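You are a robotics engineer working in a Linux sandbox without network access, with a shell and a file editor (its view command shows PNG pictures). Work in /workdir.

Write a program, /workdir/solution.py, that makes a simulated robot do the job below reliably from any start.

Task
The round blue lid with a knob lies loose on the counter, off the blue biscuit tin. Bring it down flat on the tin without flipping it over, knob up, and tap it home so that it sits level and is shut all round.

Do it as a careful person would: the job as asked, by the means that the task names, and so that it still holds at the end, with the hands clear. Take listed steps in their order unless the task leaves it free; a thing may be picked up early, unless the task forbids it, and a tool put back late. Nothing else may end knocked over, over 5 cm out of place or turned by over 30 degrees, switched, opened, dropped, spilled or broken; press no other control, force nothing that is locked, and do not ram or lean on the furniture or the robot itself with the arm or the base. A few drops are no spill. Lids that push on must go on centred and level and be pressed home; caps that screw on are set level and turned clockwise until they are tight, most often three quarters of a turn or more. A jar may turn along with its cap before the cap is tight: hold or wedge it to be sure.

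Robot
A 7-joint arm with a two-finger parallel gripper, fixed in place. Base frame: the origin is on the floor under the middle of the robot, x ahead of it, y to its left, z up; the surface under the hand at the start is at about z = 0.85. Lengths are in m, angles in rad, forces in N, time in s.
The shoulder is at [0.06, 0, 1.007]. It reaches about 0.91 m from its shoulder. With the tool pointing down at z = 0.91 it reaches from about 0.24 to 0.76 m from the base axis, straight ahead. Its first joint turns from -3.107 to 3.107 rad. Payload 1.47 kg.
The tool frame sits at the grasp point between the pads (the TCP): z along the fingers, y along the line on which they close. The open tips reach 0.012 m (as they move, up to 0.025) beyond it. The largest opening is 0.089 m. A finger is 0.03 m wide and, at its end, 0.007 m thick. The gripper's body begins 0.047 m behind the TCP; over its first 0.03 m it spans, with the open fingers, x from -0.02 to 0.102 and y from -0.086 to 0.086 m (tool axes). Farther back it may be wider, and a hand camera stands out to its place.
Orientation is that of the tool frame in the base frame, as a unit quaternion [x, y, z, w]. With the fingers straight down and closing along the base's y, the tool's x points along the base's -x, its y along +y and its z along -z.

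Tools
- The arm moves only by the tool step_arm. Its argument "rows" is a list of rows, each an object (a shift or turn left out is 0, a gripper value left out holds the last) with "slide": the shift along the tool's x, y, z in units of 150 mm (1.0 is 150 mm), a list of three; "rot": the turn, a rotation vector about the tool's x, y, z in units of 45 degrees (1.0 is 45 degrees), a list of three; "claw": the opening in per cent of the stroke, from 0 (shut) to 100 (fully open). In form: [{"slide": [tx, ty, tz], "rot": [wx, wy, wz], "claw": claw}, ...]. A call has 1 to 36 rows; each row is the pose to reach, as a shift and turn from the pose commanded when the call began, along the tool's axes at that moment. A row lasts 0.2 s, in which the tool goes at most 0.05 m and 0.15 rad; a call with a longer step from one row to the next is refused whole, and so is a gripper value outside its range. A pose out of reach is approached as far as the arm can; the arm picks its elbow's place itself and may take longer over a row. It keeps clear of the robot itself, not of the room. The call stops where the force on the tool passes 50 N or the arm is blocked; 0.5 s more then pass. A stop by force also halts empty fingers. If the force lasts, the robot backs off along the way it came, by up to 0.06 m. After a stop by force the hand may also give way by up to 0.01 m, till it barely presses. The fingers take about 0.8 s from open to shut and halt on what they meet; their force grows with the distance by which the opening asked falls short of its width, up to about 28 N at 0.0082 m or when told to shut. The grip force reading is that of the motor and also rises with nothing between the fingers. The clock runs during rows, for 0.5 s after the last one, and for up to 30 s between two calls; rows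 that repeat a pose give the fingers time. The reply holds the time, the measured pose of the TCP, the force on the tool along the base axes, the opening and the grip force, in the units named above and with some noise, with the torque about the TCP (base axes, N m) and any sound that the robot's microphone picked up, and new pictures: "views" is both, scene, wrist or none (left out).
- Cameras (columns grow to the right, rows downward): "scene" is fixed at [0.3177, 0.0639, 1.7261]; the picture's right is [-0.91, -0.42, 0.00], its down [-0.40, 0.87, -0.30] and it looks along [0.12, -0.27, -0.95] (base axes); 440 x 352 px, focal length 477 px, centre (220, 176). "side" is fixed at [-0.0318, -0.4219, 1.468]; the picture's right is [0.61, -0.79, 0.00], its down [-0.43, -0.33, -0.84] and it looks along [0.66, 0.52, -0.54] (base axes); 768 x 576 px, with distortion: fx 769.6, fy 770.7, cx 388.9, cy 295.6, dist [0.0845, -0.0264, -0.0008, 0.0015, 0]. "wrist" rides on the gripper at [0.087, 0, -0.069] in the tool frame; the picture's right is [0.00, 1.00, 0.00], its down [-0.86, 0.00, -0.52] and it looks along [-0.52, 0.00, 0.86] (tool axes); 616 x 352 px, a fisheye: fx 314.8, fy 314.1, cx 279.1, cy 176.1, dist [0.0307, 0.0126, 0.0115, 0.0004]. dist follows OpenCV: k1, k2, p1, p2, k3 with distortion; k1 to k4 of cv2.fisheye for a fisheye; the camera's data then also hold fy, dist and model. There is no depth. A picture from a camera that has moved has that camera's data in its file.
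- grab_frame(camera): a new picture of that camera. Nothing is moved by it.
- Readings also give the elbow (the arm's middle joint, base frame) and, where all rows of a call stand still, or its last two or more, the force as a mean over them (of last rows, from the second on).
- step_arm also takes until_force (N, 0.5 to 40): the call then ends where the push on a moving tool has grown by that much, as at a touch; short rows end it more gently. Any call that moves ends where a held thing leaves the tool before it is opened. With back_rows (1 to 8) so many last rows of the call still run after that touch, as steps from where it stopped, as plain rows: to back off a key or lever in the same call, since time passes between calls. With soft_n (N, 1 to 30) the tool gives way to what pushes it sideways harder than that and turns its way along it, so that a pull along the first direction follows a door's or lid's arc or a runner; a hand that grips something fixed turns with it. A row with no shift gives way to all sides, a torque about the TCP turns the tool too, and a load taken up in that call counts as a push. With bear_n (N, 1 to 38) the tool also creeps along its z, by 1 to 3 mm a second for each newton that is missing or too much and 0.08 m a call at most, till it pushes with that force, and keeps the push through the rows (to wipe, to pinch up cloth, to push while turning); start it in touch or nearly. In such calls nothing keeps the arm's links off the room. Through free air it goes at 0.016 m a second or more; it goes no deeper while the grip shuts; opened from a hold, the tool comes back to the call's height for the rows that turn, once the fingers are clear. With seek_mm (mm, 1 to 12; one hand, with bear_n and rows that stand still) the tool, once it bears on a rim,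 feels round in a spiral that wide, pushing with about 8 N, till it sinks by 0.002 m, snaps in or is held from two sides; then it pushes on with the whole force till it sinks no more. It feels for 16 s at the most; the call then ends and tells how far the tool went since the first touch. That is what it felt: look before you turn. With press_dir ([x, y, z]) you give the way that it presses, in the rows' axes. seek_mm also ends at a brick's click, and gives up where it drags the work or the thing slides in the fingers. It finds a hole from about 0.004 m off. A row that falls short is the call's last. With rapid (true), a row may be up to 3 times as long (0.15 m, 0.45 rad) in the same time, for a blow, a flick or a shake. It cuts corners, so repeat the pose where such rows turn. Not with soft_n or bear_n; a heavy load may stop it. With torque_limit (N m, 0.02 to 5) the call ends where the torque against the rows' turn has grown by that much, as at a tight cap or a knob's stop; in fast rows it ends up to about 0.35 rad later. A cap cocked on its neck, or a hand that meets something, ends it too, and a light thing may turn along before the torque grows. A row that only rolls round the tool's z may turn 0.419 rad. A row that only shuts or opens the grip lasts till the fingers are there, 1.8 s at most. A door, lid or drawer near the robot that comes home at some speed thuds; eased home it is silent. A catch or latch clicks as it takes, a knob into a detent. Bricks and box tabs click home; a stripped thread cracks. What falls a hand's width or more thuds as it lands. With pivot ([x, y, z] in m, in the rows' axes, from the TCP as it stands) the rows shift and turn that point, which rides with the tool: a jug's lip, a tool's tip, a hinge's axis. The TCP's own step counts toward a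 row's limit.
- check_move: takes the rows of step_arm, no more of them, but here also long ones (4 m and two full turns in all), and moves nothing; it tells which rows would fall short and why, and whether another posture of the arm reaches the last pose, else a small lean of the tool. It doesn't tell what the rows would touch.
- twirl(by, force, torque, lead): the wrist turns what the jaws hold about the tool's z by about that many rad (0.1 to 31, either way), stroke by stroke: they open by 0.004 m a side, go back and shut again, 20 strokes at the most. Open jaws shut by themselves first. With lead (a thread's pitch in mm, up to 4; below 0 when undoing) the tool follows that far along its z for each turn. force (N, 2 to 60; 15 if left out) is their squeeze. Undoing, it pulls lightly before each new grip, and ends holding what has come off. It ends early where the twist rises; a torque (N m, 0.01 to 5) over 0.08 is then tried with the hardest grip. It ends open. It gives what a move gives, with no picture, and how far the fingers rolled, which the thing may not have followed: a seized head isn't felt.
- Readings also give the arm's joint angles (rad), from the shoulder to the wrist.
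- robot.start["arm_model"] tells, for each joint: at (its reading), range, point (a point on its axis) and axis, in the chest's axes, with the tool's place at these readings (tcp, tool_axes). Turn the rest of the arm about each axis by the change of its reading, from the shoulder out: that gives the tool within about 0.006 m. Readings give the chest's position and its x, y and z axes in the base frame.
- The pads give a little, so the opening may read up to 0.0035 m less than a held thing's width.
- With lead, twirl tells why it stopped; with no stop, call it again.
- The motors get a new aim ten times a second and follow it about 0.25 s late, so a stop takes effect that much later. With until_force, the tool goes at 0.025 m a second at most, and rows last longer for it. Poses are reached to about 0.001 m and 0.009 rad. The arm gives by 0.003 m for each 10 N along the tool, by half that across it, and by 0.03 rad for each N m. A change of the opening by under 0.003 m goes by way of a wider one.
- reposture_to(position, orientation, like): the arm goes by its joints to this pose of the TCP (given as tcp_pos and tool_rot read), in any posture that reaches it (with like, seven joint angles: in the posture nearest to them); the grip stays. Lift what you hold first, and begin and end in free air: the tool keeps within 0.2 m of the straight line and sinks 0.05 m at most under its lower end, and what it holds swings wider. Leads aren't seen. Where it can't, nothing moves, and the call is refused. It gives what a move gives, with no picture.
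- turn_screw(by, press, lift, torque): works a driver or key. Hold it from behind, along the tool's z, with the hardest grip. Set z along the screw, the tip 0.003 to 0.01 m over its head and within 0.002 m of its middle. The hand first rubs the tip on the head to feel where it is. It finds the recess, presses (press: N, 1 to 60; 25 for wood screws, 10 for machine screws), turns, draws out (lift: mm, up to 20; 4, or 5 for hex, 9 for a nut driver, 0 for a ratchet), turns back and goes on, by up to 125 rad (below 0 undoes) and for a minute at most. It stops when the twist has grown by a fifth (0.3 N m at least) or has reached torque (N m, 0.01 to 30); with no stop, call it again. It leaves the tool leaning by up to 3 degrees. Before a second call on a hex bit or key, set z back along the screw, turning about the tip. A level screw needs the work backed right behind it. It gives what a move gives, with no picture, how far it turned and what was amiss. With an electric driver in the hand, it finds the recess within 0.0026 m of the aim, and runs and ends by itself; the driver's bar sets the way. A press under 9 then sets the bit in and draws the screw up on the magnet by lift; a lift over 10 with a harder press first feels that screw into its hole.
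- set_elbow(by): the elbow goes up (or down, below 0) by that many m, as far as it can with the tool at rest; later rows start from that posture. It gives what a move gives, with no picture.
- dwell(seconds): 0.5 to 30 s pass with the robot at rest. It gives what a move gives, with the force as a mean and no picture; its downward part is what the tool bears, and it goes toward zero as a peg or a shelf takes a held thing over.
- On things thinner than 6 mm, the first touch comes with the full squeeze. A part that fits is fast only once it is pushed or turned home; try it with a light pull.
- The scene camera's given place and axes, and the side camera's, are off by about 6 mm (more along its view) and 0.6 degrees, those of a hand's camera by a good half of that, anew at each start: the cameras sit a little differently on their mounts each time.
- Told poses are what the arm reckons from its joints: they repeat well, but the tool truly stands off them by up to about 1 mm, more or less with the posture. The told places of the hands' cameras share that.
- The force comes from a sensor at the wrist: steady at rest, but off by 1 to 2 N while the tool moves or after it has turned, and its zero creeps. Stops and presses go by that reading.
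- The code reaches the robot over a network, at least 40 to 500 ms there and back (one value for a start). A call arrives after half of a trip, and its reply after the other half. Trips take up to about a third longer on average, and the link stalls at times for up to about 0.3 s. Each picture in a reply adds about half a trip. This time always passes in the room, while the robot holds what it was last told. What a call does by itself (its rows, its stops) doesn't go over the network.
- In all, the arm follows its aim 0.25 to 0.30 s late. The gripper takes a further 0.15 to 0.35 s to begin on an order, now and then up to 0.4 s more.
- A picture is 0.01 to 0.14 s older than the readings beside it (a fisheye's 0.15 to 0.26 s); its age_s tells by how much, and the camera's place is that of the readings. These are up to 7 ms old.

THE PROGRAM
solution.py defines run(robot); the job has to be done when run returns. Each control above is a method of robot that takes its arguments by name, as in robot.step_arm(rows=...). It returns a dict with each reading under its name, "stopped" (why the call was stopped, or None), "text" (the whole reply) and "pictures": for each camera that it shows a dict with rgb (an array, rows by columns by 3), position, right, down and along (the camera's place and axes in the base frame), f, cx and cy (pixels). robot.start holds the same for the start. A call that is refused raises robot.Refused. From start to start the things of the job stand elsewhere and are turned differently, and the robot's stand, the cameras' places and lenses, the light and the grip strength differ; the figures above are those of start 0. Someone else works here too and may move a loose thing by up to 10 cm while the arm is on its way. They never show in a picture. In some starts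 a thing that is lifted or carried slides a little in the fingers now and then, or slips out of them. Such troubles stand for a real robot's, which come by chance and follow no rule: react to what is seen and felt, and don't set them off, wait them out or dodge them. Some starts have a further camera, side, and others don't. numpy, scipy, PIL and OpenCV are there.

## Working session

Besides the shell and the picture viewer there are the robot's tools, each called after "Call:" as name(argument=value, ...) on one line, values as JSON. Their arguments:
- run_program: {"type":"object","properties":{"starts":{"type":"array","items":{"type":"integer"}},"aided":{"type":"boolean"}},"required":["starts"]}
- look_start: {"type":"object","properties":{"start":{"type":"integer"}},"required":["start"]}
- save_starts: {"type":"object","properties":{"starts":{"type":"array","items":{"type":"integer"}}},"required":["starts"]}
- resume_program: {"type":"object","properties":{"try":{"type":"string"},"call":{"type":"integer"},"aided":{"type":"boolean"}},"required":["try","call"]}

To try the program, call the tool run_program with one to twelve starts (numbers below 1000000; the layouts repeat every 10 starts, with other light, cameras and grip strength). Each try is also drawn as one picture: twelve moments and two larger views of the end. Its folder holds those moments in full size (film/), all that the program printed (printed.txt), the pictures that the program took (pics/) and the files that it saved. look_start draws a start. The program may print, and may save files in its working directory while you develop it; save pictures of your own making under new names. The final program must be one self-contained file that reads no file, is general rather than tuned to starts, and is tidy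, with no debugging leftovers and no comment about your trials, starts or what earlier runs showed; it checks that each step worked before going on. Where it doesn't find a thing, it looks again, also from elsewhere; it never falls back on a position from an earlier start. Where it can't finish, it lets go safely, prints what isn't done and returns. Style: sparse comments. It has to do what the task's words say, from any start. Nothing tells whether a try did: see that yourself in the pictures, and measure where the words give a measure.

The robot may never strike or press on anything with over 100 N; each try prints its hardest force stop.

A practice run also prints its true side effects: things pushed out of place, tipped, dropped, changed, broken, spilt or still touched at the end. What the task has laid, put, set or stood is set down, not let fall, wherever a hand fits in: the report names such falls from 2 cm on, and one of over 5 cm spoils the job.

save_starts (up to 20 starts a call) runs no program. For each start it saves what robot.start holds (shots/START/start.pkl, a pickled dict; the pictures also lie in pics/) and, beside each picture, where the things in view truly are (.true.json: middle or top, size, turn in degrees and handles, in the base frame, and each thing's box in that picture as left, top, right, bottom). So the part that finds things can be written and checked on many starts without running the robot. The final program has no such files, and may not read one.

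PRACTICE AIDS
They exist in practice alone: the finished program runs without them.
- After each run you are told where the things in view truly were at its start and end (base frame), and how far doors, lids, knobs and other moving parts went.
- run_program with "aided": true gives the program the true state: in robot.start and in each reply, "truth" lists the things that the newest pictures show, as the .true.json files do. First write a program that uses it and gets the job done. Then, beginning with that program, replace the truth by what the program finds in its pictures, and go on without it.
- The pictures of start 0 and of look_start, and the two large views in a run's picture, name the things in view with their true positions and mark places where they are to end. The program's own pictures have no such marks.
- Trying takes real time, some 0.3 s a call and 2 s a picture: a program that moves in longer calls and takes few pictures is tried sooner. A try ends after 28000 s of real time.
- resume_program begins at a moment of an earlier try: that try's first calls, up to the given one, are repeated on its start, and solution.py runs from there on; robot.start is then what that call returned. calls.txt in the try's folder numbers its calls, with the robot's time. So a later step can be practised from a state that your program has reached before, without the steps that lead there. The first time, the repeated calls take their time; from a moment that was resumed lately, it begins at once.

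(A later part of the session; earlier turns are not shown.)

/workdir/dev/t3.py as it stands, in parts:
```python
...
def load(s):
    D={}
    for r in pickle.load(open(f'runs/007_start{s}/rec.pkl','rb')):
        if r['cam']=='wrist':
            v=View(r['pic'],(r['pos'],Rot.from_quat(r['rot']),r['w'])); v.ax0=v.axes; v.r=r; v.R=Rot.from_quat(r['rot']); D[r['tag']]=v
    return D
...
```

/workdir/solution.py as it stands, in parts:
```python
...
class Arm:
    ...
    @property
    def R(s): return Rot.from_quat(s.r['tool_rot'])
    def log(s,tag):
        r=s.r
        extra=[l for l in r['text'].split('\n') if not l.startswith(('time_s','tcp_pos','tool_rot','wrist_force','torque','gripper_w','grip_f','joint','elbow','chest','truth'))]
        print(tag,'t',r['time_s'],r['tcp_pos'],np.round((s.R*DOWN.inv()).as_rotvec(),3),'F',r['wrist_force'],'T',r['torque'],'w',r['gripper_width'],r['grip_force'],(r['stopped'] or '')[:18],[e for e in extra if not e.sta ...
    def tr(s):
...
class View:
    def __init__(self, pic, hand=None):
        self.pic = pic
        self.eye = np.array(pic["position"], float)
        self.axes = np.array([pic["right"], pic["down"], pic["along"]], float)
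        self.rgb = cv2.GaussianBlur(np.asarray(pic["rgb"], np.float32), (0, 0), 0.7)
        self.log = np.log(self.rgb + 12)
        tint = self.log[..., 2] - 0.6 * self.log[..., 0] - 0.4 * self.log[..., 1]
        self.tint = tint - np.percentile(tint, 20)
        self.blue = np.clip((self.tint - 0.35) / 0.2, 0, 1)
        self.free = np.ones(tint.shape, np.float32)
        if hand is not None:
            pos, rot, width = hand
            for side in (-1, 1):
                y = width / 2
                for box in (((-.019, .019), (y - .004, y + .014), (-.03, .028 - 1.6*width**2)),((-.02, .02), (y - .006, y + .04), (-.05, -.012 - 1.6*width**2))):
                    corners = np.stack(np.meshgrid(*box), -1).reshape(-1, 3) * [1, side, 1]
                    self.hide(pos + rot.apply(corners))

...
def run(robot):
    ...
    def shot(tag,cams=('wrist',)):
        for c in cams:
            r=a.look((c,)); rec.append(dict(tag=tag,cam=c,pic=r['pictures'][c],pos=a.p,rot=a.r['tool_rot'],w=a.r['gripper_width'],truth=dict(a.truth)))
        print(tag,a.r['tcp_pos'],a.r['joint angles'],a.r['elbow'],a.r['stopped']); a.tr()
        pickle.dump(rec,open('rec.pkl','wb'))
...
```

```bash
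cd /workdir; cat > dev/main.py <<'E'
"""Sets the loose lid on the biscuit tin, knob up, and taps it home."""
from collections import namedtuple

import cv2
import numpy as np
from scipy import ndimage
from scipy.optimize import least_squares
from scipy.spatial.transform import Rotation as Rot

COUNTER_Z = 0.85
TIN_R, TIN_H = 0.0972, 0.085
LID_R, LID_H, LID_ROUND = 0.0997, 0.017, 0.0035
KNOB_R, KNOB_H = 0.0105, 0.017
SEATED = 0.004  # the shut lid's top over the tin's rim

# Heights of the TCP over the lid's top.
TOUCH, GRIP = 0.024, 0.027

SHOULDER = np.array([0.06, 0.0, 1.007])
ARM_SPAN, WRIST_RISE, WRIST_SETBACK = 0.641, 0.247, 0.076
TRAVEL_Z, CARRY_Z = 1.07, 1.015
YAW = -0.9  # from the arm's heading; keeps the last joint off its stops
OPEN, AJAR, SHUT = 100, 55, 0
UP = np.array([0.0, 0.0, 1.0])

# A round face: the lid's top or the tin's rim.
Disc = namedtuple("Disc", "centre normal")


class Setback(Exception):
    """A step did not work."""


# ---------------------------------------------------------------- geometry

def unit(v):
    return v / (np.linalg.norm(v, axis=-1, keepdims=True) + 1e-12)


def flat(v, normal=UP):
    return v - (v @ normal) * normal


def apart(a, b, normal=UP):
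    return np.linalg.norm(flat(a - b, normal))


def angle(a, b):
    return np.arccos(np.clip(a @ b, -1, 1))


def swing(a, b):
    """The least turn that takes direction a to direction b."""
    return Rot.from_rotvec(unit(np.cross(a, b)) * angle(a, b))


def at_height(point, z):
    return np.array([point[0], point[1], z])


def bearing(a):
    return np.array([np.cos(a), np.sin(a), 0.0])


def heading(point):
    return np.arctan2(point[1] - SHOULDER[1], point[0] - SHOULDER[0])


def facing(point, normal=UP):
    """The tool's orientation for work on a face at this point."""
    down = Rot.from_rotvec(UP * (heading(point) + YAW)) * Rot.from_quat([0, 1, 0, 0])
    return swing(UP, normal) * down


def standby(a):
    return at_height(SHOULDER + 0.3 * bearing(a), TRAVEL_Z + 0.02)


def within_reach(point, rot):
    """The point, drawn toward the robot if the arm would have to stretch out straight."""
    out = bearing(heading(point))
    wrist = point - rot.apply([0, 0, WRIST_RISE]) - WRIST_SETBACK * out - SHOULDER
    room = np.sqrt(ARM_SPAN ** 2 - wrist[2] ** 2)
    return point - max(0, np.linalg.norm(flat(wrist)) - room) * out


def lattice(*axes):
    return np.stack(np.meshgrid(*axes), -1).reshape(-1, len(axes))


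def spokes(normal, count):
    u = unit(np.cross([0.0, 1.0, 0.0], normal))
    a = np.arange(count)[:, None] * 2 * np.pi / count
    return np.cos(a) * u + np.sin(a) * np.cross(normal, u)


def widest_gap(lid, tin):
    """How far the lid's highest side stands above its seat."""
    rise = (lid.centre - tin.centre) @ tin.normal - SEATED
    return rise + LID_R * np.sin(angle(lid.normal, tin.normal))


# ------------------------------------------------------------------ seeing

class View:
    """A picture with its camera, its blue parts and the parts that nothing known hides."""

    def __init__(self, pic):
        self.pic = pic
        self.eye = np.array(pic["position"], float)
        self.skew = np.zeros(3)
        self.rgb = cv2.GaussianBlur(np.asarray(pic["rgb"], np.float32), (0, 0), 0.7)
        self.log = np.log(self.rgb + 12)
        tint = self.log @ np.float32([-0.6, -0.4, 1])
        self.blue = np.clip((tint - float(np.percentile(tint, 20)) - 0.35) / 0.2, 0, 1)
        self.free = np.ones(tint.shape, np.float32)

    def project(self, points):
        pic, k = self.pic, self.pic.get("dist")
        axes = Rot.from_rotvec(self.skew).as_matrix() @ [pic["right"], pic["down"], pic["along"]]
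        x, y, z = np.moveaxis((points - self.eye) @ axes.T, -1, 0)
        r = np.hypot(x, y) + 1e-12
        if pic.get("model") == "fisheye":
            t = np.minimum(np.arctan2(r, z), 1.6)
            scale = t * np.polyval([*k[3::-1], 1], t * t) / r
            x, y = x * scale, y * scale
        else:
            x, y = x / np.maximum(z, r), y / np.maximum(z, r)
            if k is not None:
                r2 = x * x + y * y
                scale = np.polyval([k[4], k[1], k[0], 1], r2) + 2 * (k[2] * y + k[3] * x)
                x, y = x * scale + k[3] * r2, y * scale + k[2] * r2
        return np.stack([pic["f"] * x + pic["cx"], pic.get("fy", pic["f"]) * y + pic["cy"]], -1)

    def hide(self, points):
        hull = cv2.convexHull(np.round(self.project(points)).astype(np.int32))
        cv2.fillConvexPoly(self.free, hull, 0)

    def hide_fingers(self, pos, rot, width):
        y, tip = width / 2, 0.028 - 1.6 * width ** 2
        pad = lattice((-0.019, 0.019), (y - 0.004, y + 0.014), (-0.03, tip))
        knuckle = lattice((-0.02, 0.02), (y - 0.006, y + 0.04), (-0.05, tip - 0.04))
        for box in (pad, knuckle):
            for side in (-1, 1):
                self.hide(pos + rot.apply(box * [1, side, 1]))

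    def hide_lid(self, lid):
        self.hide(lid.centre + (LID_R + 0.002) * spokes(lid.normal, 48))


def sample(image, px):
    out = cv2.remap(image, px.reshape(-1, px.shape[-2], 2).astype(np.float32), None, cv2.INTER_LINEAR)
    return out.reshape(px.shape[:-1] + image.shape[2:])


def outward(px):
    along = np.roll(px, -1, -2) - np.roll(px, 1, -2)
    return unit(np.stack([-along[..., 1], along[..., 0]], -1))


def lid_score(view, centres, normal):
    """How much each place looks like a blue disc of the lid's size."""
    out = spokes(normal, 32)
    ring = centres[:, None] + LID_R * out
    skirt_shows = ((view.eye - ring) * out).sum(-1, keepdims=True) > 0
    ring = ring - skirt_shows * LID_H * normal
    a, b = view.project(ring - 0.008 * out), view.project(ring + 0.008 * out)
    seen = sample(view.free, a) * sample(view.free, b)
    edge = (seen * sample(view.blue, a) * (1 - sample(view.blue, b))).mean(-1)
    face = view.project(centres[:, None] + out * np.resize([0.035, 0.07], (32, 1)))
    free = sample(view.free, face)
    return edge * ((sample(view.blue, face) * free).sum(-1) / (free.sum(-1) + 1)) ** 2


def tin_score(view, centres, normal):
    """How much each place looks like a rim with bare metal inside and a blue wall below."""
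    out = spokes(normal, 32)
    ring = centres[:, None] + TIN_R * out
    a, b = view.project(ring - 0.007 * out), view.project(ring + 0.007 * out)
    seen = sample(view.free, a) * sample(view.free, b)
    step = np.linalg.norm(sample(view.log, a) - sample(view.log, b), axis=-1)
    edge = (seen * np.minimum(step / 0.5, 1)).mean(-1)
    inside = view.project(centres[:, None] + out * np.resize([0.04, 0.085], (32, 1)))
    hollow = 1 - sample(view.blue, inside).mean(-1)
    wall = view.project(ring - TIN_H / 2 * UP)
    foot = view.project(ring - TIN_H * UP + 0.012 * out)
    near = np.clip((unit(view.eye - ring) * out).sum(-1) * 5, 0, 1) * sample(view.free, wall)
    paint = (near * sample(view.blue, wall) * (1 - sample(view.blue, foot))).sum(-1)
    return edge * hollow ** 2 * (paint + 0.5) / (near.sum(-1) + 2)


def scan(views, score, height):
    """The best level place at this height over the counter, with its score."""
    xs, ys = np.arange(0.25, 0.95, 0.01), np.arange(-0.7, 0.7, 0.01)
    places = lattice(xs, ys, [COUNTER_Z + height])
    maps = [score(view, places, UP).reshape(len(ys), len(xs)) for view in views]
    total = sum(0.9 * ndimage.maximum_filter(m, 3) + 0.1 * m for m in maps)
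    return total.max(), Disc(places[total.argmax()], UP)


def search_tin(views):
    score, tin = scan(views, tin_score, TIN_H)
    return tin if score > 0.25 else None


def search_lid(views, tin):
    """The lid's rough pose: flat on the counter, or lying on or leaning against the tin."""
    best, lid = scan(views, lid_score, LID_H)
    if tin is not None and (best < 0.25 * len(views) or apart(lid.centre, tin.centre) < 0.21):
        span = np.arange(-0.19, 0.2, 0.01)
        around = lattice(span, span, [0.0])
        for tilt in np.arange(0, 1.0, 0.16):
            for way in spokes(UP, 1 + int(30 * tilt)):
                normal = np.cos(tilt) * UP + np.sin(tilt) * way
                on = around[np.linalg.norm(around, axis=1) < TIN_R] + 0.015 * UP
                leaning = around[unit(around) @ way > 0.9]
                leaning = leaning + (LID_R * np.sin(tilt) + LID_H * np.cos(tilt) - TIN_H) * UP
                places = tin.centre + np.vstack([on, leaning])
                total = sum(lid_score(view, places, normal) for view in views)
                if total.max() > best:
                    best, lid = total.max(), Disc(places[total.argmax()], normal)
    return lid if best > 0.3 else None


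def sharpen_rim(views, tin, span):
    """Shifts a rough rim onto the strongest round edge within span of it."""
    steps = np.arange(-span, span + 0.001, 0.002)
    places = tin.centre + lattice(steps, steps, [-0.004, 0, 0.004])
    total = 0
    for view in views:
        px = view.project(places[:, None] + TIN_R * spokes(tin.normal, 60))
        a, b = px - 2.5 * outward(px), px + 2.5 * outward(px)
        step = np.linalg.norm(sample(view.log, a) - sample(view.log, b), axis=-1)
        seen = sample(view.free, a) * sample(view.free, b) * (1 - sample(view.blue, a))
        total = total + (seen * np.minimum(step, 0.5)).sum(-1)
    return Disc(places[total.argmax()], tin.normal)


def rim_outline(view, tin):
    return view.project(tin.centre + TIN_R * spokes(tin.normal, 180))


def lid_outline(view, lid):
    out = spokes(lid.normal, 180)
    core = lid.centre + (LID_R - LID_ROUND) * out - LID_ROUND * lid.normal
    beyond = ((view.eye - core) * out).sum(1, keepdims=True) - LID_ROUND
    above = (view.eye - core) @ lid.normal[:, None]
    shoulder = core + LID_ROUND * unit(above * out - beyond * lid.normal)
    foot = lid.centre + LID_R * out - LID_H * lid.normal
    return view.project(np.where(beyond > 0, foot, shoulder))


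def find_edges(view, px, window, blue_inside):
    """The edge nearby for each outline point, its direction, and which were found and in sight."""
    out = outward(px)
    t = np.arange(-window, window + 0.01, 0.25)

    def profile(image, shift):
        return sample(image, px[:, None] + (t + shift)[:, None] * out[:, None])

    step = np.linalg.norm(profile(view.rgb, 0.5) - profile(view.rgb, -0.5), axis=-1)
    free = profile(view.free, -3) * profile(view.free, 3) > 0.99
    inner, outer = profile(view.blue, -3), profile(view.blue, 3)
    fitting = step * free * ((inner * (1 - outer) if blue_inside else 1 - inner) > 0.3)
    peak = t[fitting.argmax(1)]
    weight = step ** 2 * (abs(t - peak[:, None]) <= (1 if blue_inside else 3)) + 1e-9
    offset = weight @ t / weight.sum(1)
    return px + offset[:, None] * out, out, fitting.max(1) > 3, free[:, len(t) // 2]


def fit_disc(views, outline, guess, windows, slack=(0.05, 0.05, 0.05, 0.3, 0.3), skew_slack=0.0):
    """Fits a disc, and if allowed the camera's skew, to the edges in the views.

    Also gives, for the worst view, the share of the whole outline and of its visible part
    that lies on an edge.
    """
    scale = np.r_[slack, [skew_slack] * 3]
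    tilts = spokes(guess.normal, 4)[:2]
    skew = views[0].skew

    def place(u):
        x = u * scale
        for view in views:
            view.skew = skew + x[5:]
        return Disc(guess.centre + x[:3], unit(guess.normal + x[3:5] @ tilts))

    def misses(u):
        disc = place(u)
        return np.array([((outline(view, disc) - point) * out).sum(1)
                         for view, point, out in zip(views, points, outs)])

    u = np.zeros(8)
    for window in windows:
        disc = place(u)
        points, outs, found, visible = map(np.array, zip(*(
            find_edges(view, outline(view, disc), window, outline is lid_outline) for view in views)))
        for spread in (window / 3, window / 6, window / 9):
            weight = found / np.hypot(1, misses(u) / spread)
            u = least_squares(lambda u: np.r_[(weight * misses(u)).ravel(), u], u, method="lm").x
    hits = (found & (abs(misses(u)) < 1.5)).sum(1)
    return place(u), hits.min() / found.shape[1], (hits / (visible.sum(1) + 1)).min()


def fit_lid(views, guess):
    lid, whole, _ = fit_disc(views, lid_outline, guess, (40, 20, 10, 5, 5))
    for view in views:
        knob = view.project(lid.centre + KNOB_H * lid.normal + KNOB_R / 2 * spokes(lid.normal, 12))
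        if sample(view.blue, knob).mean() > 0.5:
            return None
    return lid if whole > 0.25 else None


# ------------------------------------------------------------------ moving

class Arm:
    def __init__(self, robot):
        self.robot = robot
        self.reply = robot.start
        self.latched = False
        self.eye_skew = np.zeros(3)
        self.eye_rise = 0.0

    @property
    def pos(self):
        return np.array(self.reply["tcp_pos"], float)

    @property
    def rot(self):
        return Rot.from_quat(self.reply["tool_rot"])

    @property
    def holds_knob(self):
        return abs(self.reply["gripper_width"] - 2 * KNOB_R) < 0.008

    def step(self, rows, **options):
        """Runs the rows, listens for the lid's catch and tells why they stopped, if they did."""
        self.reply = self.robot.step_arm(rows=rows, **options)
        heard = str(self.reply.get("heard"))
        if "snap" in heard or "pop" in heard:
            self.latched = heard.rfind("snap") > heard.rfind("pop")
        return self.reply["stopped"]

    def row(self, shift, turn=np.zeros(3)):
        return {"slide": (self.rot.inv().apply(shift) / 0.15).tolist(), "rot": (turn / (np.pi / 4)).tolist()}

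    def move(self, target, rot=None, claw=None, pace=0.04):
        """Eases through free air to the pose, or as near to it as the arm reaches."""
        shift = target - self.pos
        turn = np.zeros(3) if rot is None else (self.rot.inv() * rot).as_rotvec()
        count = min(35, 1 + int(1.5 * max(np.linalg.norm(shift) / pace, np.linalg.norm(turn) / 0.14)))
        rows = []
        for t in np.r_[1:count + 1, count] / count:
            s = t * t * (3 - 2 * t)
            point = self.pos + s * shift
            nearest = within_reach(point, self.rot * Rot.from_rotvec(s * turn))
            rows.append(self.row(s * (shift + nearest - point), s * turn))
        if claw is not None:
            rows[0]["claw"] = claw
        stopped = self.step(rows)
        if stopped:
            raise Setback(f"a move was {stopped}")

    def feel(self, shift, force, back=None, pace=0.002):
        """Advances until the push has grown by force, and tells whether it did."""
        count = min(34, 1 + int(np.linalg.norm(shift) / pace))
        rows = [self.row(shift * k / count) for k in range(1, count + 1)]
        options = {}
        if back is not None:
            rows.append(self.row(shift + back))
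            options["back_rows"] = 1
        return bool(self.step(rows, until_force=force, **options))

    def claw(self, opening):
        self.step([{"claw": opening}])

    def views(self, reply):
        views = []
        for camera, pic in reply["pictures"].items():
            view = View(pic)
            if camera == "wrist":
                view.skew = self.eye_skew
                view.eye -= self.rot.apply([0, 0, self.eye_rise])
                view.hide_fingers(self.pos, self.rot, self.reply["gripper_width"])
            views.append(view)
        return views

    def look(self, cameras=("wrist",)):
        return [view for camera in cameras for view in self.views(self.robot.grab_frame(camera=camera))]

    def unwind(self):
        """Draws back from the furniture and takes an elbow-up posture."""
        a = np.clip(heading(self.pos), -0.3, 0.3)
        spot = standby(a)
        self.move(spot, Rot.from_rotvec(UP * (a - heading(self.pos))) * self.rot)
        self.reply = self.robot.reposture_to(position=spot.tolist(), orientation=facing(spot).as_quat().tolist(),
                                             like=[float(a), -0.6, 0.0, 2.25, 0.0, 1.5, -np.pi - YAW])


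# ----------------------------------------------------------------- the job

class Job:
    def __init__(self, robot):
        self.robot = robot
        self.arm = Arm(robot)
        self.cameras = list(robot.start["pictures"])
        self.tin = self.lid = None
        self.held = None  # the lid in the tool's frame
        self.rest = None  # where the lid lay on the counter

    def work(self):
        views = self.arm.views(self.robot.start)
        self.tin = search_tin(views)
        self.lid = search_lid(views, self.tin)
        self.arm.unwind()
        for attempt in range(8):
            try:
                if attempt or self.tin is None or self.lid is None:
                    self.let_go()
                    self.survey((0.3, 0.8) if attempt % 2 else (0.5, -0.3))
                if apart(self.lid.centre, self.tin.centre) > 0.18:
                    self.measure_tin()
                self.measure_lid()
                self.pick_up()
                self.check_tin()
                self.seat()
                self.release()
                self.tap_home()
                self.inspect()
                return
            except (Setback, self.robot.Refused) as why:
                print("Setback:", why)
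        raise Setback("every attempt met a setback")

    def survey(self, headings):
        arm, views = self.arm, []
        for a in headings:
            arm.move(standby(a), facing(standby(a)), OPEN)
            views += arm.look(self.cameras if a == headings[-1] else ("wrist",))
        lid = search_lid(views, self.tin)
        if lid is None or self.tin is None or apart(lid.centre, self.tin.centre) > 0.18:
            self.tin = search_tin(views)
        self.lid = lid
        if self.tin is None or self.lid is None:
            raise Setback(f"the {'tin' if self.tin is None else 'lid'} is not in sight")

    def measure_tin(self):
        """Fits the rim from three places, the last being where the hand will be with the lid."""
        arm = self.arm
        for _ in range(3):
            rot = facing(self.tin.centre)
            arm.move(self.tin.centre + rot.apply([0.02, -0.06, -0.12]), rot, OPEN)
            views = arm.look()
            expected, self.tin = self.tin, search_tin(views)
            if self.tin is None:
                raise Setback("the tin is not where it was")
            if apart(self.tin.centre, expected.centre) < 0.035:
                break
        tin = sharpen_rim(views, self.tin, 0.016)
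        for offset in ([0.02, 0.02, -0.12], [0.0, 0.0, -0.036]):
            arm.move(tin.centre + rot.apply(offset), rot)
            views += arm.look()
        tin, whole, visible = fit_disc(views, rim_outline, tin, (12, 6, 6), skew_slack=0.006)
        if whole < 0.35 or visible < 0.6:
            raise Setback("the views of the tin do not agree")
        self.tin, arm.eye_skew = tin, views[0].skew
        arm.move(at_height(arm.pos, CARRY_Z + 0.02))

    def measure_lid(self):
        arm = self.arm
        for _ in range(3):
            rot = facing(self.lid.centre)
            above = at_height(self.lid.centre, min(self.lid.centre[2] + 0.15, TRAVEL_Z))
            arm.move(above + rot.apply([0.02, -0.02, 0]), rot, OPEN)
            views = arm.look()
            expected, self.lid = self.lid, fit_lid(views, self.lid) or search_lid(views, self.tin)
            if self.lid is None:
                break
            if apart(self.lid.centre, expected.centre) > 0.035:
                continue
            if angle(self.lid.normal, UP) > 0.8:
                raise Setback("the lid stands too steeply to be taken by its knob")
            arm.move(self.lid.centre + 0.07 * self.lid.normal, facing(*self.lid), AJAR)
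            lid = fit_lid(views + arm.look(), self.lid)
            if lid is not None:
                self.lid = lid
                return
        raise Setback("the lid is not where it was, knob up")

    def pick_up(self):
        arm, lid = self.arm, self.lid
        on_counter = lid.centre[2] < COUNTER_Z + LID_H + 0.015 and angle(lid.normal, UP) < 0.1
        arm.move(lid.centre + (TOUCH + KNOB_H + 0.008) * lid.normal, facing(*lid))
        depth = TOUCH - 0.012 if on_counter else GRIP
        touched = arm.feel(lid.centre + depth * lid.normal - arm.pos, 2)
        contact = arm.pos
        if touched:
            arm.move(contact + (GRIP - TOUCH) * lid.normal)
        lid = fit_lid(arm.look(), lid)
        if lid is None or np.linalg.norm(lid.centre + GRIP * lid.normal - arm.pos) > 0.012:
            raise Setback("the knob is not between the fingers")
        if on_counter and touched:
            # The touch tells how much too low the hand's camera sees things.
            error = (contact - lid.centre) @ lid.normal - TOUCH
            arm.eye_rise += error
            lid, self.tin = (Disc(disc.centre + error * UP, disc.normal) for disc in (lid, self.tin))
            self.rest = lid.centre
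        arm.claw(SHUT)
        if not arm.holds_knob:
            raise Setback("the fingers missed the knob")
        self.hold(lid)
        arm.move(at_height(arm.pos, CARRY_Z + LID_R * np.sin(angle(lid.normal, UP))), pace=0.025)
        self.watch_lid()

    def hold(self, lid):
        back = self.arm.rot.inv()
        self.lid = lid
        self.held = Disc(back.apply(lid.centre - self.arm.pos), back.apply(lid.normal))

    def watch_lid(self):
        """Measures how the lid sits in the fingers now, and gives the view past it."""
        arm = self.arm
        views = arm.look()
        lid = fit_lid(views, Disc(arm.pos + arm.rot.apply(self.held.centre), arm.rot.apply(self.held.normal)))
        if lid is None or not arm.holds_knob or np.linalg.norm(lid.centre - arm.pos) > GRIP + 0.02:
            raise Setback("the lid is not seen in the fingers")
        self.hold(lid)
        views[0].hide_lid(lid)
        return views

    def carry(self, centre, normal=UP, site=None):
        """Brings the lid's top to this pose, however it sits in the fingers."""
        rot = facing(self.tin.centre if site is None else site)
        rot = swing(rot.apply(self.held.normal), normal) * rot
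        self.arm.move(centre - rot.apply(self.held.centre), rot, pace=0.025)
        return self.watch_lid()

    def check_tin(self):
        """Looks past the held lid to see that the tin still stands where it did."""
        for _ in range(3):
            views = []
            for offset in ([-0.02, -0.09, 0], [-0.02, -0.045, 0]):
                beside = self.tin.centre + facing(self.tin.centre).apply(offset)
                views += self.carry(at_height(beside, CARRY_Z - GRIP))
            rough = at_height(sharpen_rim(views, self.tin, 0.03).centre, self.tin.centre[2])
            tin, whole, visible = fit_disc(views, rim_outline, Disc(rough, self.tin.normal), (16, 8, 6),
                                           slack=(0.02, 0.02, 0.0002, 0.001, 0.001))
            if whole > 0.1 and visible > 0.55:
                if apart(tin.centre, self.tin.centre) > 0.002:
                    self.tin = tin
                return
            if self.rest is None:
                break
            self.carry(at_height(self.rest, CARRY_Z - GRIP), site=self.rest)
            views = self.arm.look(self.cameras)
            for view in views:
                view.hide_lid(self.lid)
            tin = search_tin(views)
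            if tin is not None:
                self.tin = Disc(at_height(tin.centre, self.tin.centre[2]), UP)
        raise Setback("the tin is not where it was")

    def seat(self):
        """Lowers the lid over the rim; where it catches, lifts it and tries toward that side."""
        arm, tin = self.arm, self.tin
        aim = tin.centre
        for _ in range(6):
            self.carry(aim + (LID_H + 0.02) * tin.normal, tin.normal)
            for _ in range(3):
                self.carry(aim + (LID_H + 0.005) * tin.normal, tin.normal)
                if apart(self.lid.centre, aim, tin.normal) < 0.0004 and angle(self.lid.normal, tin.normal) < 0.012:
                    break
            torque = np.array(arm.reply["torque"])
            arm.feel(aim + (SEATED - 0.004) * tin.normal - self.lid.centre, 2, pace=0.0014)
            torque = np.array(arm.reply["torque"]) - torque
            self.watch_lid()
            if widest_gap(self.lid, tin) < 0.005:
                return
            caught = np.cross(tin.normal, torque) + 3 * (tin.normal - self.lid.normal)
            aim = aim + 0.0013 * unit(flat(caught, tin.normal))
            arm.move(arm.pos + 0.02 * tin.normal, pace=0.01)
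            self.watch_lid()
        raise Setback("the lid keeps catching on the rim")

    def release(self):
        arm = self.arm
        arm.claw(AJAR)
        self.held = None
        arm.move(arm.pos - arm.rot.apply([0, 0, 0.03]), pace=0.015)

    def tap(self, point, force):
        """Taps a point with the shut fingertips and gives its height over the rim."""
        arm, normal = self.arm, self.tin.normal
        clear = self.lid.centre + (TOUCH + KNOB_H + 0.008) * normal
        arm.move(clear + flat(point - clear, normal), facing(*self.tin))
        arm.move(point + (TOUCH + 0.006) * normal)
        back = (clear - point) @ normal - TOUCH
        if not arm.feel(-0.026 * normal, force, back * normal, pace=0.003):
            raise Setback("a tap met nothing")
        return (arm.pos - self.tin.centre) @ normal - back - TOUCH

    def tap_home(self):
        arm = self.arm
        self.inspect()
        arm.claw(SHUT)
        centre, normal = self.lid
        for force in (10, 20, 30):
            self.tap(centre + KNOB_H * normal, force)
            heights = [self.tap(centre - 0.065 * way, force) for way in spokes(normal, 3)]
            if arm.latched and np.ptp(heights) < 0.003:
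                return
        if np.ptp(heights) >= 0.003:
            raise Setback("the lid does not feel level")
        print("The lid feels level and is right down, but it was not heard to snap.")

    def inspect(self):
        arm = self.arm
        arm.move(self.lid.centre + 0.07 * self.tin.normal, facing(*self.tin), AJAR, pace=0.02)
        lid = fit_lid(arm.look(), self.lid)
        if lid is None or widest_gap(lid, self.tin) > 0.005 or apart(lid.centre, self.tin.centre) > 0.008:
            raise Setback("the lid does not sit level on the tin")
        self.lid = lid

    def let_go(self):
        """Sets the lid down if it is still held, and lifts the open hand clear."""
        arm = self.arm
        if self.held is not None and arm.holds_knob:
            if self.rest is not None:
                away = flat(self.rest - self.tin.centre)
                spot = self.tin.centre + unit(away) * max(np.linalg.norm(away), LID_R + TIN_R + 0.02)
                rot = swing(facing(spot).apply(self.held.normal), UP) * facing(spot)
                arm.move(at_height(arm.pos, CARRY_Z), pace=0.025)
                arm.move(at_height(spot, CARRY_Z), rot, pace=0.025)
            arm.feel(at_height(arm.pos, COUNTER_Z + TOUCH) - arm.pos, 3, pace=0.004)
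        self.release()
        arm.move(at_height(arm.pos, TRAVEL_Z))


def run(robot):
    job = Job(robot)
    try:
        job.work()
        print("The lid is on the tin, level and tapped home.")
    except (Setback, robot.Refused) as why:
        print(f"Not done: the lid is not shut on the tin, as {why}.")
    try:
        job.let_go()
        spot = standby(np.clip(heading(job.arm.pos), -0.3, 0.3))
        job.arm.move(spot, facing(spot))
    except (Setback, robot.Refused) as why:
        print(f"The hand is not clear, as {why}.")
E
cat > dev/probe.py <<'E'

# ======== dev harness
import pickle, sys, time
np.set_printoptions(suppress=True, linewidth=220, precision=2)
_F = open('log.txt', 'w'); _T = {}; _REC = []; _J = []
def L(*a): print(*a, file=_F, flush=True)
def _who():
    f = sys._getframe(2); n = []
    while f:
        if isinstance(f.f_locals.get('self'), Job) and f.f_code.co_name != 'work': n.append(f.f_code.co_name)
        f = f.f_back
    return '/'.join(n[::-1])
def _tr(): return ' '.join('%s%s t%s' % (k[:3], np.round(np.array(t['centre'])*1e3).astype(int), t['tilt']) for k, t in _T.items() if k in ('lid', 'biscuit tin'))
class _Robot:
    def __init__(s, r): s.r = r; s.start = r.start; s.Refused = r.Refused
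    def __getattr__(s, name):
        def call(**kw):
            r = getattr(s.r, name)(**kw)
            for t in r.get('truth') or []: _T[t['name']] = t
            if name == 'grab_frame': L('      pic', kw['camera'], _tr())
            else: L('%.1f' % r['time_s'], _who(), 'UF' if 'until_force' in kw else '', np.array(r['tcp_pos'])*1e3, 'F', r['wrist_force'], 'T', r['torque'], 'w', r['gripper_width'], (r['stopped'] or '')[:50], r.get('heard') or '', 'REACH' if 'out of reach' in r['text'] else '', r['joint angles'] if name != 'step_arm' or 'until_force' in kw else '')
            return r
        return call
_fit = fit_disc
def fit_disc(views, outline, guess, *a, **k):
    st = [(v.pic, v.eye.copy(), v.skew.copy(), v.free > .5) for v in views]
    o = _fit(views, outline, guess, *a, **k)
    L('    fit#%d' % len(_REC), _who(), outline.__name__[:3], len(views), o[0].centre*1e3, np.degrees(o[0].normal[:2]), 'sup %.2f %.2f' % o[1:3])
    _REC.append(dict(who=_who(), views=st, kind=outline.__name__, guess=tuple(guess), a=a, k=k, out=(tuple(o[0]),)+o[1:], truth=dict(_T), tin=_J[0].tin and tuple(_J[0].tin)))
    return o
_scan = scan
def scan(views, score, h):
    o = _scan(views, score, h); L('    scan', _who(), score.__name__, len(views), '%.2f' % o[0], o[1].centre*1e3); return o
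_sl = search_lid
def search_lid(views, tin):
    t = time.process_time(); o = _sl(views, tin); L('    search_lid', o and (o.centre*1e3, o.normal), '%.1fs' % (time.process_time()-t)); return o
_init = Job.__init__
def _i(self, robot): _init(self, robot); _J.append(self)
Job.__init__ = _i
_run = run
def run(robot):
    try: _run(_Robot(robot))
    finally:
        print('t', _J[0].arm.reply['time_s'], 'latched', _J[0].arm.latched)
        pickle.dump(_REC, open('rec.pkl', 'wb'))
E
cat dev/main.py dev/probe.py > solution.py
cat > dev/t5.py <<'E'
import sys,pickle,json,time; sys.path.insert(0,'dev')
from main import *
class R: pass
for s in range(0,40,3):
    r=R(); r.start=pickle.load(open(f'shots/{s}/start.pkl','rb')); t0=time.time()
    V=Arm(r).views(r.start); t=search_tin(V); l=search_lid(V,t); print(s,t.centre.round(2),l.centre.round(2),l.normal,round(time.time()-t0,1))
E
python dev/t5.py
```

```text
0 [ 0.48 -0.03  0.94] [ 0.54 -0.24  0.87] [0. 0. 1.] 0.5
3 [0.56 0.24 0.94] [ 0.59 -0.24  0.87] [0. 0. 1.] 0.4
6 [ 0.69 -0.04  0.94] [ 0.64 -0.34  0.87] [0. 0. 1.] 0.4
9 [ 0.67 -0.03  0.94] [ 0.59 -0.34  0.87] [0. 0. 1.] 0.4
12 [0.58 0.   0.94] [ 0.59 -0.28  0.87] [0. 0. 1.] 0.4
15 [0.63 0.01 0.94] [ 0.63 -0.3   0.87] [0. 0. 1.] 0.5
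18 [ 0.64 -0.12  0.94] [ 0.58 -0.35  0.87] [0. 0. 1.] 0.5
21 [0.47 0.12 0.94] [ 0.54 -0.24  0.87] [0. 0. 1.] 0.5
24 [0.65 0.   0.94] [ 0.65 -0.24  0.87] [0. 0. 1.] 0.4
27 [0.53 0.02 0.94] [ 0.54 -0.28  0.87] [0. 0. 1.] 0.4
30 [ 0.49 -0.03  0.94] [ 0.55 -0.24  0.87] [0. 0. 1.] 0.4
33 [0.57 0.24 0.94] [ 0.6  -0.24  0.87] [0. 0. 1.] 0.4
36 [ 0.69 -0.04  0.94] [ 0.64 -0.34  0.87] [0. 0. 1.] 0.4
39 [ 0.66 -0.02  0.94] [ 0.58 -0.34  0.87] [0. 0. 1.] 0.4
```

Call:
run_program(starts=[11,16], aided=true)

```text
start 11: the program ran to its end; ended at 97 s after 85 calls; force stops 0; side effects: none; picture: runs/008_start11/film.png
truly, at the start (base frame, m): biscuit tin middle [0.475, 0.125, 0.892], turned 179.0 degrees; microwave medium power button middle [0.645, 0.281, 1.043], slid to -0.0 (shut 0.0, open 0.001); microwave low power button middle [0.645, 0.309, 1.043], slid to -0.0 (shut 0.0, open 0.001); microwave high power button middle [0.645, 0.253, 1.043], slid to -0.0 (shut 0.0, open 0.001); microwave 1 min button middle [0.645, 0.302, 0.994], slid to -0.0 (shut 0.0, open 0.001); microwave 10 s button middle [0.645, 0.26, 0.994], slid to -0.0 (shut 0.0, open 0.001); microwave stop button middle [0.645, 0.302, 0.961], slid to -0.0 (shut 0.0, open 0.001); microwave start button middle [0.645, 0.26, 0.961], slid to -0.0 (shut 0.0, open 0.001); microwave door middle [0.661, 0.541, 0.997], turned to 0.0 degrees (shut 0.0, open 100.0)
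truly, at the end (base frame, m): biscuit tin middle [0.475, 0.125, 0.892], turned 179.0 degrees; microwave high power button middle [0.645, 0.253, 1.043], slid to -0.0 (shut 0.0, open 0.001); microwave 10 s button middle [0.645, 0.26, 0.994], slid to -0.0 (shut 0.0, open 0.001); microwave medium power button middle [0.645, 0.281, 1.043], slid to -0.0 (shut 0.0, open 0.001); microwave start button middle [0.645, 0.26, 0.961], slid to -0.0 (shut 0.0, open 0.001); microwave low power button middle [0.645, 0.309, 1.043], slid to -0.0 (shut 0.0, open 0.001); microwave 1 min button middle [0.645, 0.302, 0.994], slid to -0.0 (shut 0.0, open 0.001); microwave stop button middle [0.645, 0.302, 0.961], slid to -0.0 (shut 0.0, open 0.001); lid middle [0.54, -0.24, 0.867], turned -90.0 degrees
truly, parts that move: microwave medium power button slides from 0 (shut) to 1 (open) mm: -0 at the start, -0 to -0 on the way, -0 at the end; microwave low power button slides from 0 (shut) to 1 (open) mm: -0 at the start, -0 to -0 on the way, -0 at the end; microwave high power button slides from 0 (shut) to 1 (open) mm: -0 at the start, -0 to -0 on the way, -0 at the end; microwave 1 min button slides from 0 (shut) to 1 (open) mm: -0 at the start, -0 to -0 on the way, -0 at the end; microwave 10 s button slides from 0 (shut) to 1 (open) mm: -0 at the start, -0 to -0 on the way, -0 at the end; microwave stop button slides from 0 (shut) to 1 (open) mm: -0 at the start, -0 to -0 on the way, -0 at the end; microwave start button slides from 0 (shut) to 1 (open) mm: -0 at the start, -0 to -0 on the way, -0 at the end; microwave door turns from 0 (shut) to 100 (open) degrees: 0 at the start, 0 to 0 on the way, 0 at the end
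Setback: the tin is not where it was
Setback: the tin is not where it was
Setback: the tin is not where it was
Setback: the tin is not where it was
Setback: the tin is not where it was
Setback: the tin is not where it was
Setback: the tin is not where it was
Setback: the tin is not where it was
Not done: the lid is not shut on the tin, as every attempt met a setback.
t 96.8 latched False

start 16: the program ran to its end; ended at 158 s after 85 calls; force stops 0; side effects: none; picture: runs/008_start16/film.png
truly, at the start (base frame, m): biscuit tin middle [0.697, -0.044, 0.894], turned 115.0 degrees
truly, at the end (base frame, m): biscuit tin middle [0.697, -0.044, 0.894], turned 115.0 degrees; microwave high power button middle [0.745, 0.153, 1.043], slid to -0.0 (shut 0.0, open 0.001); microwave 10 s button middle [0.745, 0.16, 0.994], slid to -0.0 (shut 0.0, open 0.001); microwave medium power button middle [0.745, 0.181, 1.043], slid to -0.0 (shut 0.0, open 0.001); microwave start button middle [0.745, 0.16, 0.961], slid to -0.0 (shut 0.0, open 0.001)
truly, parts that move: microwave high power button slides from 0 (shut) to 1 (open) mm: -0 at the start, -0 to -0 on the way, -0 at the end; microwave 10 s button slides from 0 (shut) to 1 (open) mm: -0 at the start, -0 to -0 on the way, -0 at the end; microwave start button slides from 0 (shut) to 1 (open) mm: -0 at the start, -0 to -0 on the way, -0 at the end; microwave medium power button slides from 0 (shut) to 1 (open) mm: -0 at the start, -0 to -0 on the way, -0 at the end; microwave 1 min button slides from 0 (shut) to 1 (open) mm: -0 at the start, -0 to -0 on the way, -0 at the end; microwave low power button slides from 0 (shut) to 1 (open) mm: -0 at the start, -0 to -0 on the way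, -0 at the end; microwave stop button slides from 0 (shut) to 1 (open) mm: -0 at the start, -0 to -0 on the way, -0 at the end
Setback: the tin is not where it was
Setback: the tin is not where it was
Setback: the tin is not where it was
Setback: the tin is not where it was
Setback: the tin is not where it was
Setback: the tin is not where it was
Setback: the tin is not where it was
Setback: the tin is not where it was
Not done: the lid is not shut on the tin, as every attempt met a setback.
t 157.6 latched False
```

```bash
cd /workdir; head -20 runs/008_start11/log.txt; grep measure_tin runs/008_start16/log.txt | head -3; cat > dev/t6.py <<'E'
import sys,pickle,json,time; sys.path.insert(0,'dev')
from main import *
for s in range(1,11):
  for r in pickle.load(open(f'runs/007_start{s}/rec.pkl','rb')):
    if r['tag']=='tinA':
        v=View(r['pic']); v.hide_fingers(r['pos'],Rot.from_quat(r['rot']),r['w']); print(s,scan([v],tin_score,TIN_H),r['truth']['biscuit tin']['centre'])
E
python dev/t6.py
```

```text
    scan  tin_score 3 1.60 [480. 120. 935.]
    scan  lid_score 3 1.99 [ 540. -250.  867.]
    search_lid (array([ 540., -250.,  867.]), array([0., 0., 1.])) 0.2s
3.2   [ 346.4   88.6 1090.2] F [-0.2, -0.2, 0.9] T [0.05, -0.05, -0.01] w 0.0889    
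4.2   [ 346.2   88.8 1089.9] F [0.4, -0.2, 1.8] T [0.03, 0.06, 0.02] w 0.0889    [0.321, -0.6, -0.014, 2.227, -0.009, 1.517, -2.231]
5.9 measure_tin  [ 429.5   82.9 1055. ] F [0.5, -0.4, 1.6] T [0.06, 0.06, 0.02] w 0.0889    
      pic wrist bis[475 125 892] t0 lid[ 540 -240  867] t0
    scan measure_tin tin_score 1 0.13 [460. 130. 935.]
7.6 let_go/release  [ 429.3   82.7 1055. ] F [0.4, -0.5, 1.7] T [0.08, 0.04, 0.02] w 0.049    
9.0 let_go/release  [ 429.3   82.3 1085.5] F [0.3, -0.7, 1.6] T [0.09, 0.04, 0.01] w 0.049    
10.1 let_go  [ 429.1   83.  1069.4] F [-0.2, -0.5, 1.5] T [0.07, -0.04, 0.01] w 0.049    
11.7 survey  [ 346.8   88.6 1089.9] F [0.9, -0.4, 1.7] T [0.06, 0.12, 0.01] w 0.0889    
      pic wrist bis[475 125 892] t0 lid[ 540 -240  867] t0
13.9 survey  [ 268.3  215.1 1090.8] F [0.5, -0.1, 0.0] T [0.01, 0.06, 0.0] w 0.0889    
      pic scene bis[475 125 892] t0 lid[ 540 -240  867] t0
      pic wrist bis[475 125 892] t0 lid[ 540 -240  867] t0
      pic side bis[475 125 892] t0 lid[ 540 -240  867] t0
    scan survey lid_score 4 1.56 [ 550. -250.  867.]
    search_lid (array([ 550., -250.,  867.]), array([0., 0., 1.])) 0.3s
    scan survey tin_score 4 2.06 [480. 120. 935.]
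12.6 measure_tin  [ 629.3  -48.2 1055.2] F [-1.1, -0.5, -0.1] T [0.06, -0.17, 0.0] w 0.0888    
    scan measure_tin tin_score 1 0.12 [700. -40. 935.]
32.2 measure_tin  [ 639.   -50.2 1056. ] F [-1.4, -0.5, -0.2] T [0.05, -0.21, 0.01] w 0.0888    
1 (np.float64(0.15345198863355836), Disc(centre=array([0.46 , 0.13 , 0.935]), normal=array([0., 0., 1.]))) [0.475, 0.125, 0.892]
2 (np.float64(0.140370314190957), Disc(centre=array([5.70000000e-01, 6.66133815e-16, 9.35000000e-01]), normal=array([0., 0., 1.]))) [0.574, -0.003, 0.892]
3 (np.float64(0.10503046959638596), Disc(centre=array([0.52 , 0.2  , 0.935]), normal=array([0., 0., 1.]))) [0.561, 0.24, 0.892]
4 (np.float64(0.12453062609893166), Disc(centre=array([0.64 , 0.01 , 0.935]), normal=array([0., 0., 1.]))) [0.643, 0.006, 0.893]
5 (np.float64(0.1239553633449944), Disc(centre=array([0.64 , 0.01 , 0.935]), normal=array([0., 0., 1.]))) [0.64, 0.012, 0.893]
6 (np.float64(0.12833630731431106), Disc(centre=array([ 0.7  , -0.05 ,  0.935]), normal=array([0., 0., 1.]))) [0.697, -0.044, 0.894]
7 (np.float64(0.12458346900799806), Disc(centre=array([ 0.48 , -0.01 ,  0.935]), normal=array([0., 0., 1.]))) [0.522, 0.013, 0.892]
8 (np.float64(0.13910592453869441), Disc(centre=array([ 0.63 , -0.1  ,  0.935]), normal=array([0., 0., 1.]))) [0.64, -0.112, 0.894]
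9 (np.float64(0.11356975084190789), Disc(centre=array([0.66 , 0.01 , 0.935]), normal=array([0., 0., 1.]))) [0.671, -0.029, 0.894]
10 (np.float64(0.13515115479079853), Disc(centre=array([ 0.48 , -0.02 ,  0.935]), normal=array([0., 0., 1.]))) [0.477, -0.025, 0.892]
```

```bash
cd /workdir; python - <<'E'
s=open('dev/main.py').read()
a=s.index('def sharpen_rim'); b=s.index('def rim_outline')
s=s[:a]+'''def search_rim(views, tin, span):
    """The strongest round edge of the rim's size within span of where the tin should be."""
    centre = tin.centre
    for span, pitch, blur, rises in ((span, 0.005, 6, [0]), (0.008, 0.002, 2.5, [-0.004, 0, 0.004])):
        steps = np.arange(-span, span + pitch / 2, pitch)
        places = centre + lattice(steps, steps, rises)
        total = 0
        for view in views:
            px = view.project(places[:, None] + TIN_R * spokes(tin.normal, 60))
            a, b = px - blur * outward(px), px + blur * outward(px)
            step = np.linalg.norm(sample(view.log, a) - sample(view.log, b), axis=-1)
            seen = sample(view.free, a) * sample(view.free, b) * (1 - sample(view.blue, a))
            total = total + (seen * np.minimum(step, 0.4)).sum(-1)
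        centre = places[total.argmax()]
    return Disc(at_height(centre, tin.centre[2]), tin.normal)


'''+s[b:]
s=s.replace('''            expected, self.tin = self.tin, search_tin(views)
            if self.tin is None:
                raise Setback("the tin is not where it was")
            if apart(self.tin.centre, expected.centre) < 0.035:
                break
        tin = sharpen_rim(views, self.tin, 0.016)
''','''            expected = self.tin
            tin, whole, _ = fit_disc(views, rim_outline, search_rim(views, expected, 0.12), (12, 6, 6),
                                     slack=(0.02, 0.02, 0.005, 0.002, 0.002))
            if whole < 0.25:
                raise Setback("the tin is not where it was")
            self.tin = tin
            if apart(tin.centre, expected.centre) < 0.035:
                break
''')
s=s.replace('''            rough = at_height(sharpen_rim(views, self.tin, 0.03).centre, self.tin.centre[2])
            tin, whole, visible = fit_disc(views, rim_outline, Disc(rough, self.tin.normal), (16, 8, 6),
''','''            tin, whole, visible = fit_disc(views, rim_outline, search_rim(views, self.tin, 0.025), (16, 8, 6),
''')
open('dev/main.py','w').write(s)
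E
cat dev/main.py dev/probe.py > solution.py
cat > dev/t6.py <<'E'
import sys,pickle,json,time; sys.path.insert(0,'dev')
from main import *
for s in range(1,11):
  for r in pickle.load(open(f'runs/007_start{s}/rec.pkl','rb')):
    if r['tag']=='tinA':
        v=View(r['pic']); v.hide_fingers(r['pos'],Rot.from_quat(r['rot']),r['w']); T=at_height(r['truth']['biscuit tin']['centre'],.935); t0=time.time()
        g=search_rim([v],Disc(T+[.052,.033,0],UP),.12); o=fit_disc([v],rim_outline,g,(12,6,6),slack=(0.02, 0.02, 0.005, 0.002, 0.002))
        print(s,((g.centre-T)*1e3).round(),((o[0].centre-T)*1e3).round(1),np.round(o[1:],2),round(time.time()-t0,2))
E
python dev/t6.py
```

```text
1 [0. 3. 0.] [-1.   2.7 -1.9] [0.89 0.99] 0.07
2 [1. 3. 0.] [ 1.5  2.3 -7. ] [0.91 1.  ] 0.07
3 [-3. -1.  0.] [-2.7 -3.4  1.2] [0.9  1.01] 0.07
4 [-5.  3.  0.] [-4.6  2.7  3.5] [0.89 0.99] 0.07
5 [-2. -1.  0.] [-1.8  0.5 -1.2] [0.89 0.99] 0.06
6 [-3. -5.  0.] [-2.6 -3.2  2.7] [0.87 0.99] 0.06
7 [ 1. -7.  0.] [-0.4 -5.6 -1. ] [0.89 1.  ] 0.07
8 [0. 1. 0.] [-0.7  1.5  3.3] [0.91 1.  ] 0.07
9 [0. 0. 0.] [-0.2 -1.5  4.3] [0.89 1.  ] 0.07
10 [-1.  1.  0.] [-1.2  1.5  0.9] [0.9  0.99] 0.07
```

Call:
run_program(starts=[10,16], aided=true)

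```text
start 10: the program ran to its end; ended at 378 s after 323 calls; force stops 0; side effects: none; picture: runs/009_start10/film.png
truly, at the start (base frame, m): biscuit tin middle [0.477, -0.025, 0.892], turned 91.0 degrees; lid middle [0.54, -0.24, 0.867], turned -90.0 degrees; microwave high power button middle [0.645, 0.253, 1.043], slid to -0.0 (shut 0.0, open 0.001)
truly, at the end (base frame, m): biscuit tin middle [0.502, -0.003, 0.892], turned 91.0 degrees; lid middle [0.502, -0.003, 0.939], turned -65.0 degrees; microwave high power button middle [0.645, 0.253, 1.043], slid to -0.0 (shut 0.0, open 0.001); microwave 10 s button middle [0.645, 0.26, 0.994], slid to -0.0 (shut 0.0, open 0.001); microwave medium power button middle [0.645, 0.281, 1.043], slid to -0.0 (shut 0.0, open 0.001); microwave start button middle [0.645, 0.26, 0.961], slid to -0.0 (shut 0.0, open 0.001); microwave low power button middle [0.645, 0.309, 1.043], slid to -0.0 (shut 0.0, open 0.001); microwave 1 min button middle [0.645, 0.302, 0.994], slid to -0.0 (shut 0.0, open 0.001); microwave stop button middle [0.645, 0.302, 0.961], slid to -0.0 (shut 0.0, open 0.001)
truly, parts that move: microwave high power button slides from 0 (shut) to 1 (open) mm: -0 at the start, -0 to -0 on the way, -0 at the end; microwave 10 s button slides from 0 (shut) to 1 (open) mm: -0 at the start, -0 to -0 on the way, -0 at the end; microwave start button slides from 0 (shut) to 1 (open) mm: -0 at the start, -0 to -0 on the way, -0 at the end; microwave medium power button slides from 0 (shut) to 1 (open) mm: -0 at the start, -0 to -0 on the way, -0 at the end; microwave 1 min button slides from 0 (shut) to 1 (open) mm: -0 at the start, -0 to -0 on the way, -0 at the end; microwave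 low power button slides from 0 (shut) to 1 (open) mm: -0 at the start, -0 to -0 on the way, -0 at the end; microwave stop button slides from 0 (shut) to 1 (open) mm: -0 at the start, -0 to -0 on the way, -0 at the end
Setback: a tap met nothing
Setback: a tap met nothing
Setback: a tap met nothing
Setback: a tap met nothing
Setback: a tap met nothing
Setback: a tap met nothing
Setback: a tap met nothing
Setback: a tap met nothing
Not done: the lid is not shut on the tin, as every attempt met a setback.
t 377.7 latched True

start 16: the program ran to its end; ended at 536 s after 318 calls; force stops 1, the hardest at 50 N; side effects: none; picture: runs/009_start16/film.png
truly, at the start (base frame, m): biscuit tin middle [0.697, -0.044, 0.894], turned 115.0 degrees
truly, at the end (base frame, m): biscuit tin middle [0.715, -0.041, 0.894], turned 114.0 degrees; lid middle [0.714, -0.041, 0.939], turned -63.0 degrees; microwave high power button middle [0.745, 0.153, 1.043], slid to -0.0 (shut 0.0, open 0.001); microwave 10 s button middle [0.745, 0.16, 0.994], slid to -0.0 (shut 0.0, open 0.001); microwave medium power button middle [0.745, 0.181, 1.043], slid to -0.0 (shut 0.0, open 0.001); microwave start button middle [0.745, 0.16, 0.961], slid to -0.0 (shut 0.0, open 0.001); microwave low power button middle [0.745, 0.209, 1.043], slid to -0.0 (shut 0.0, open 0.001)
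truly, parts that move: microwave high power button slides from 0 (shut) to 1 (open) mm: -0 at the start, -0 to -0 on the way, -0 at the end; microwave 10 s button slides from 0 (shut) to 1 (open) mm: -0 at the start, -0 to -0 on the way, -0 at the end; microwave start button slides from 0 (shut) to 1 (open) mm: -0 at the start, -0 to -0 on the way, -0 at the end; microwave medium power button slides from 0 (shut) to 1 (open) mm: -0 at the start, -0 to -0 on the way, -0 at the end; microwave 1 min button slides from 0 (shut) to 1 (open) mm: -0 at the start, -0 to -0 on the way, -0 at the end; microwave low power button slides from 0 (shut) to 1 (open) mm: -0 at the start, -0 to -0 on the way, -0 at the end; microwave stop button slides from 0 (shut) to 1 (open) mm: -0 at the start, -0 to -0 on the way, -0 at the end
Setback: a tap met nothing
Setback: a tap met nothing
Setback: a tap met nothing
Setback: a tap met nothing
Setback: a tap met nothing
Setback: a tap met nothing
Setback: a tap met nothing
Setback: a tap met nothing
Not done: the lid is not shut on the tin, as every attempt met a setback.
t 535.4 latched True
```

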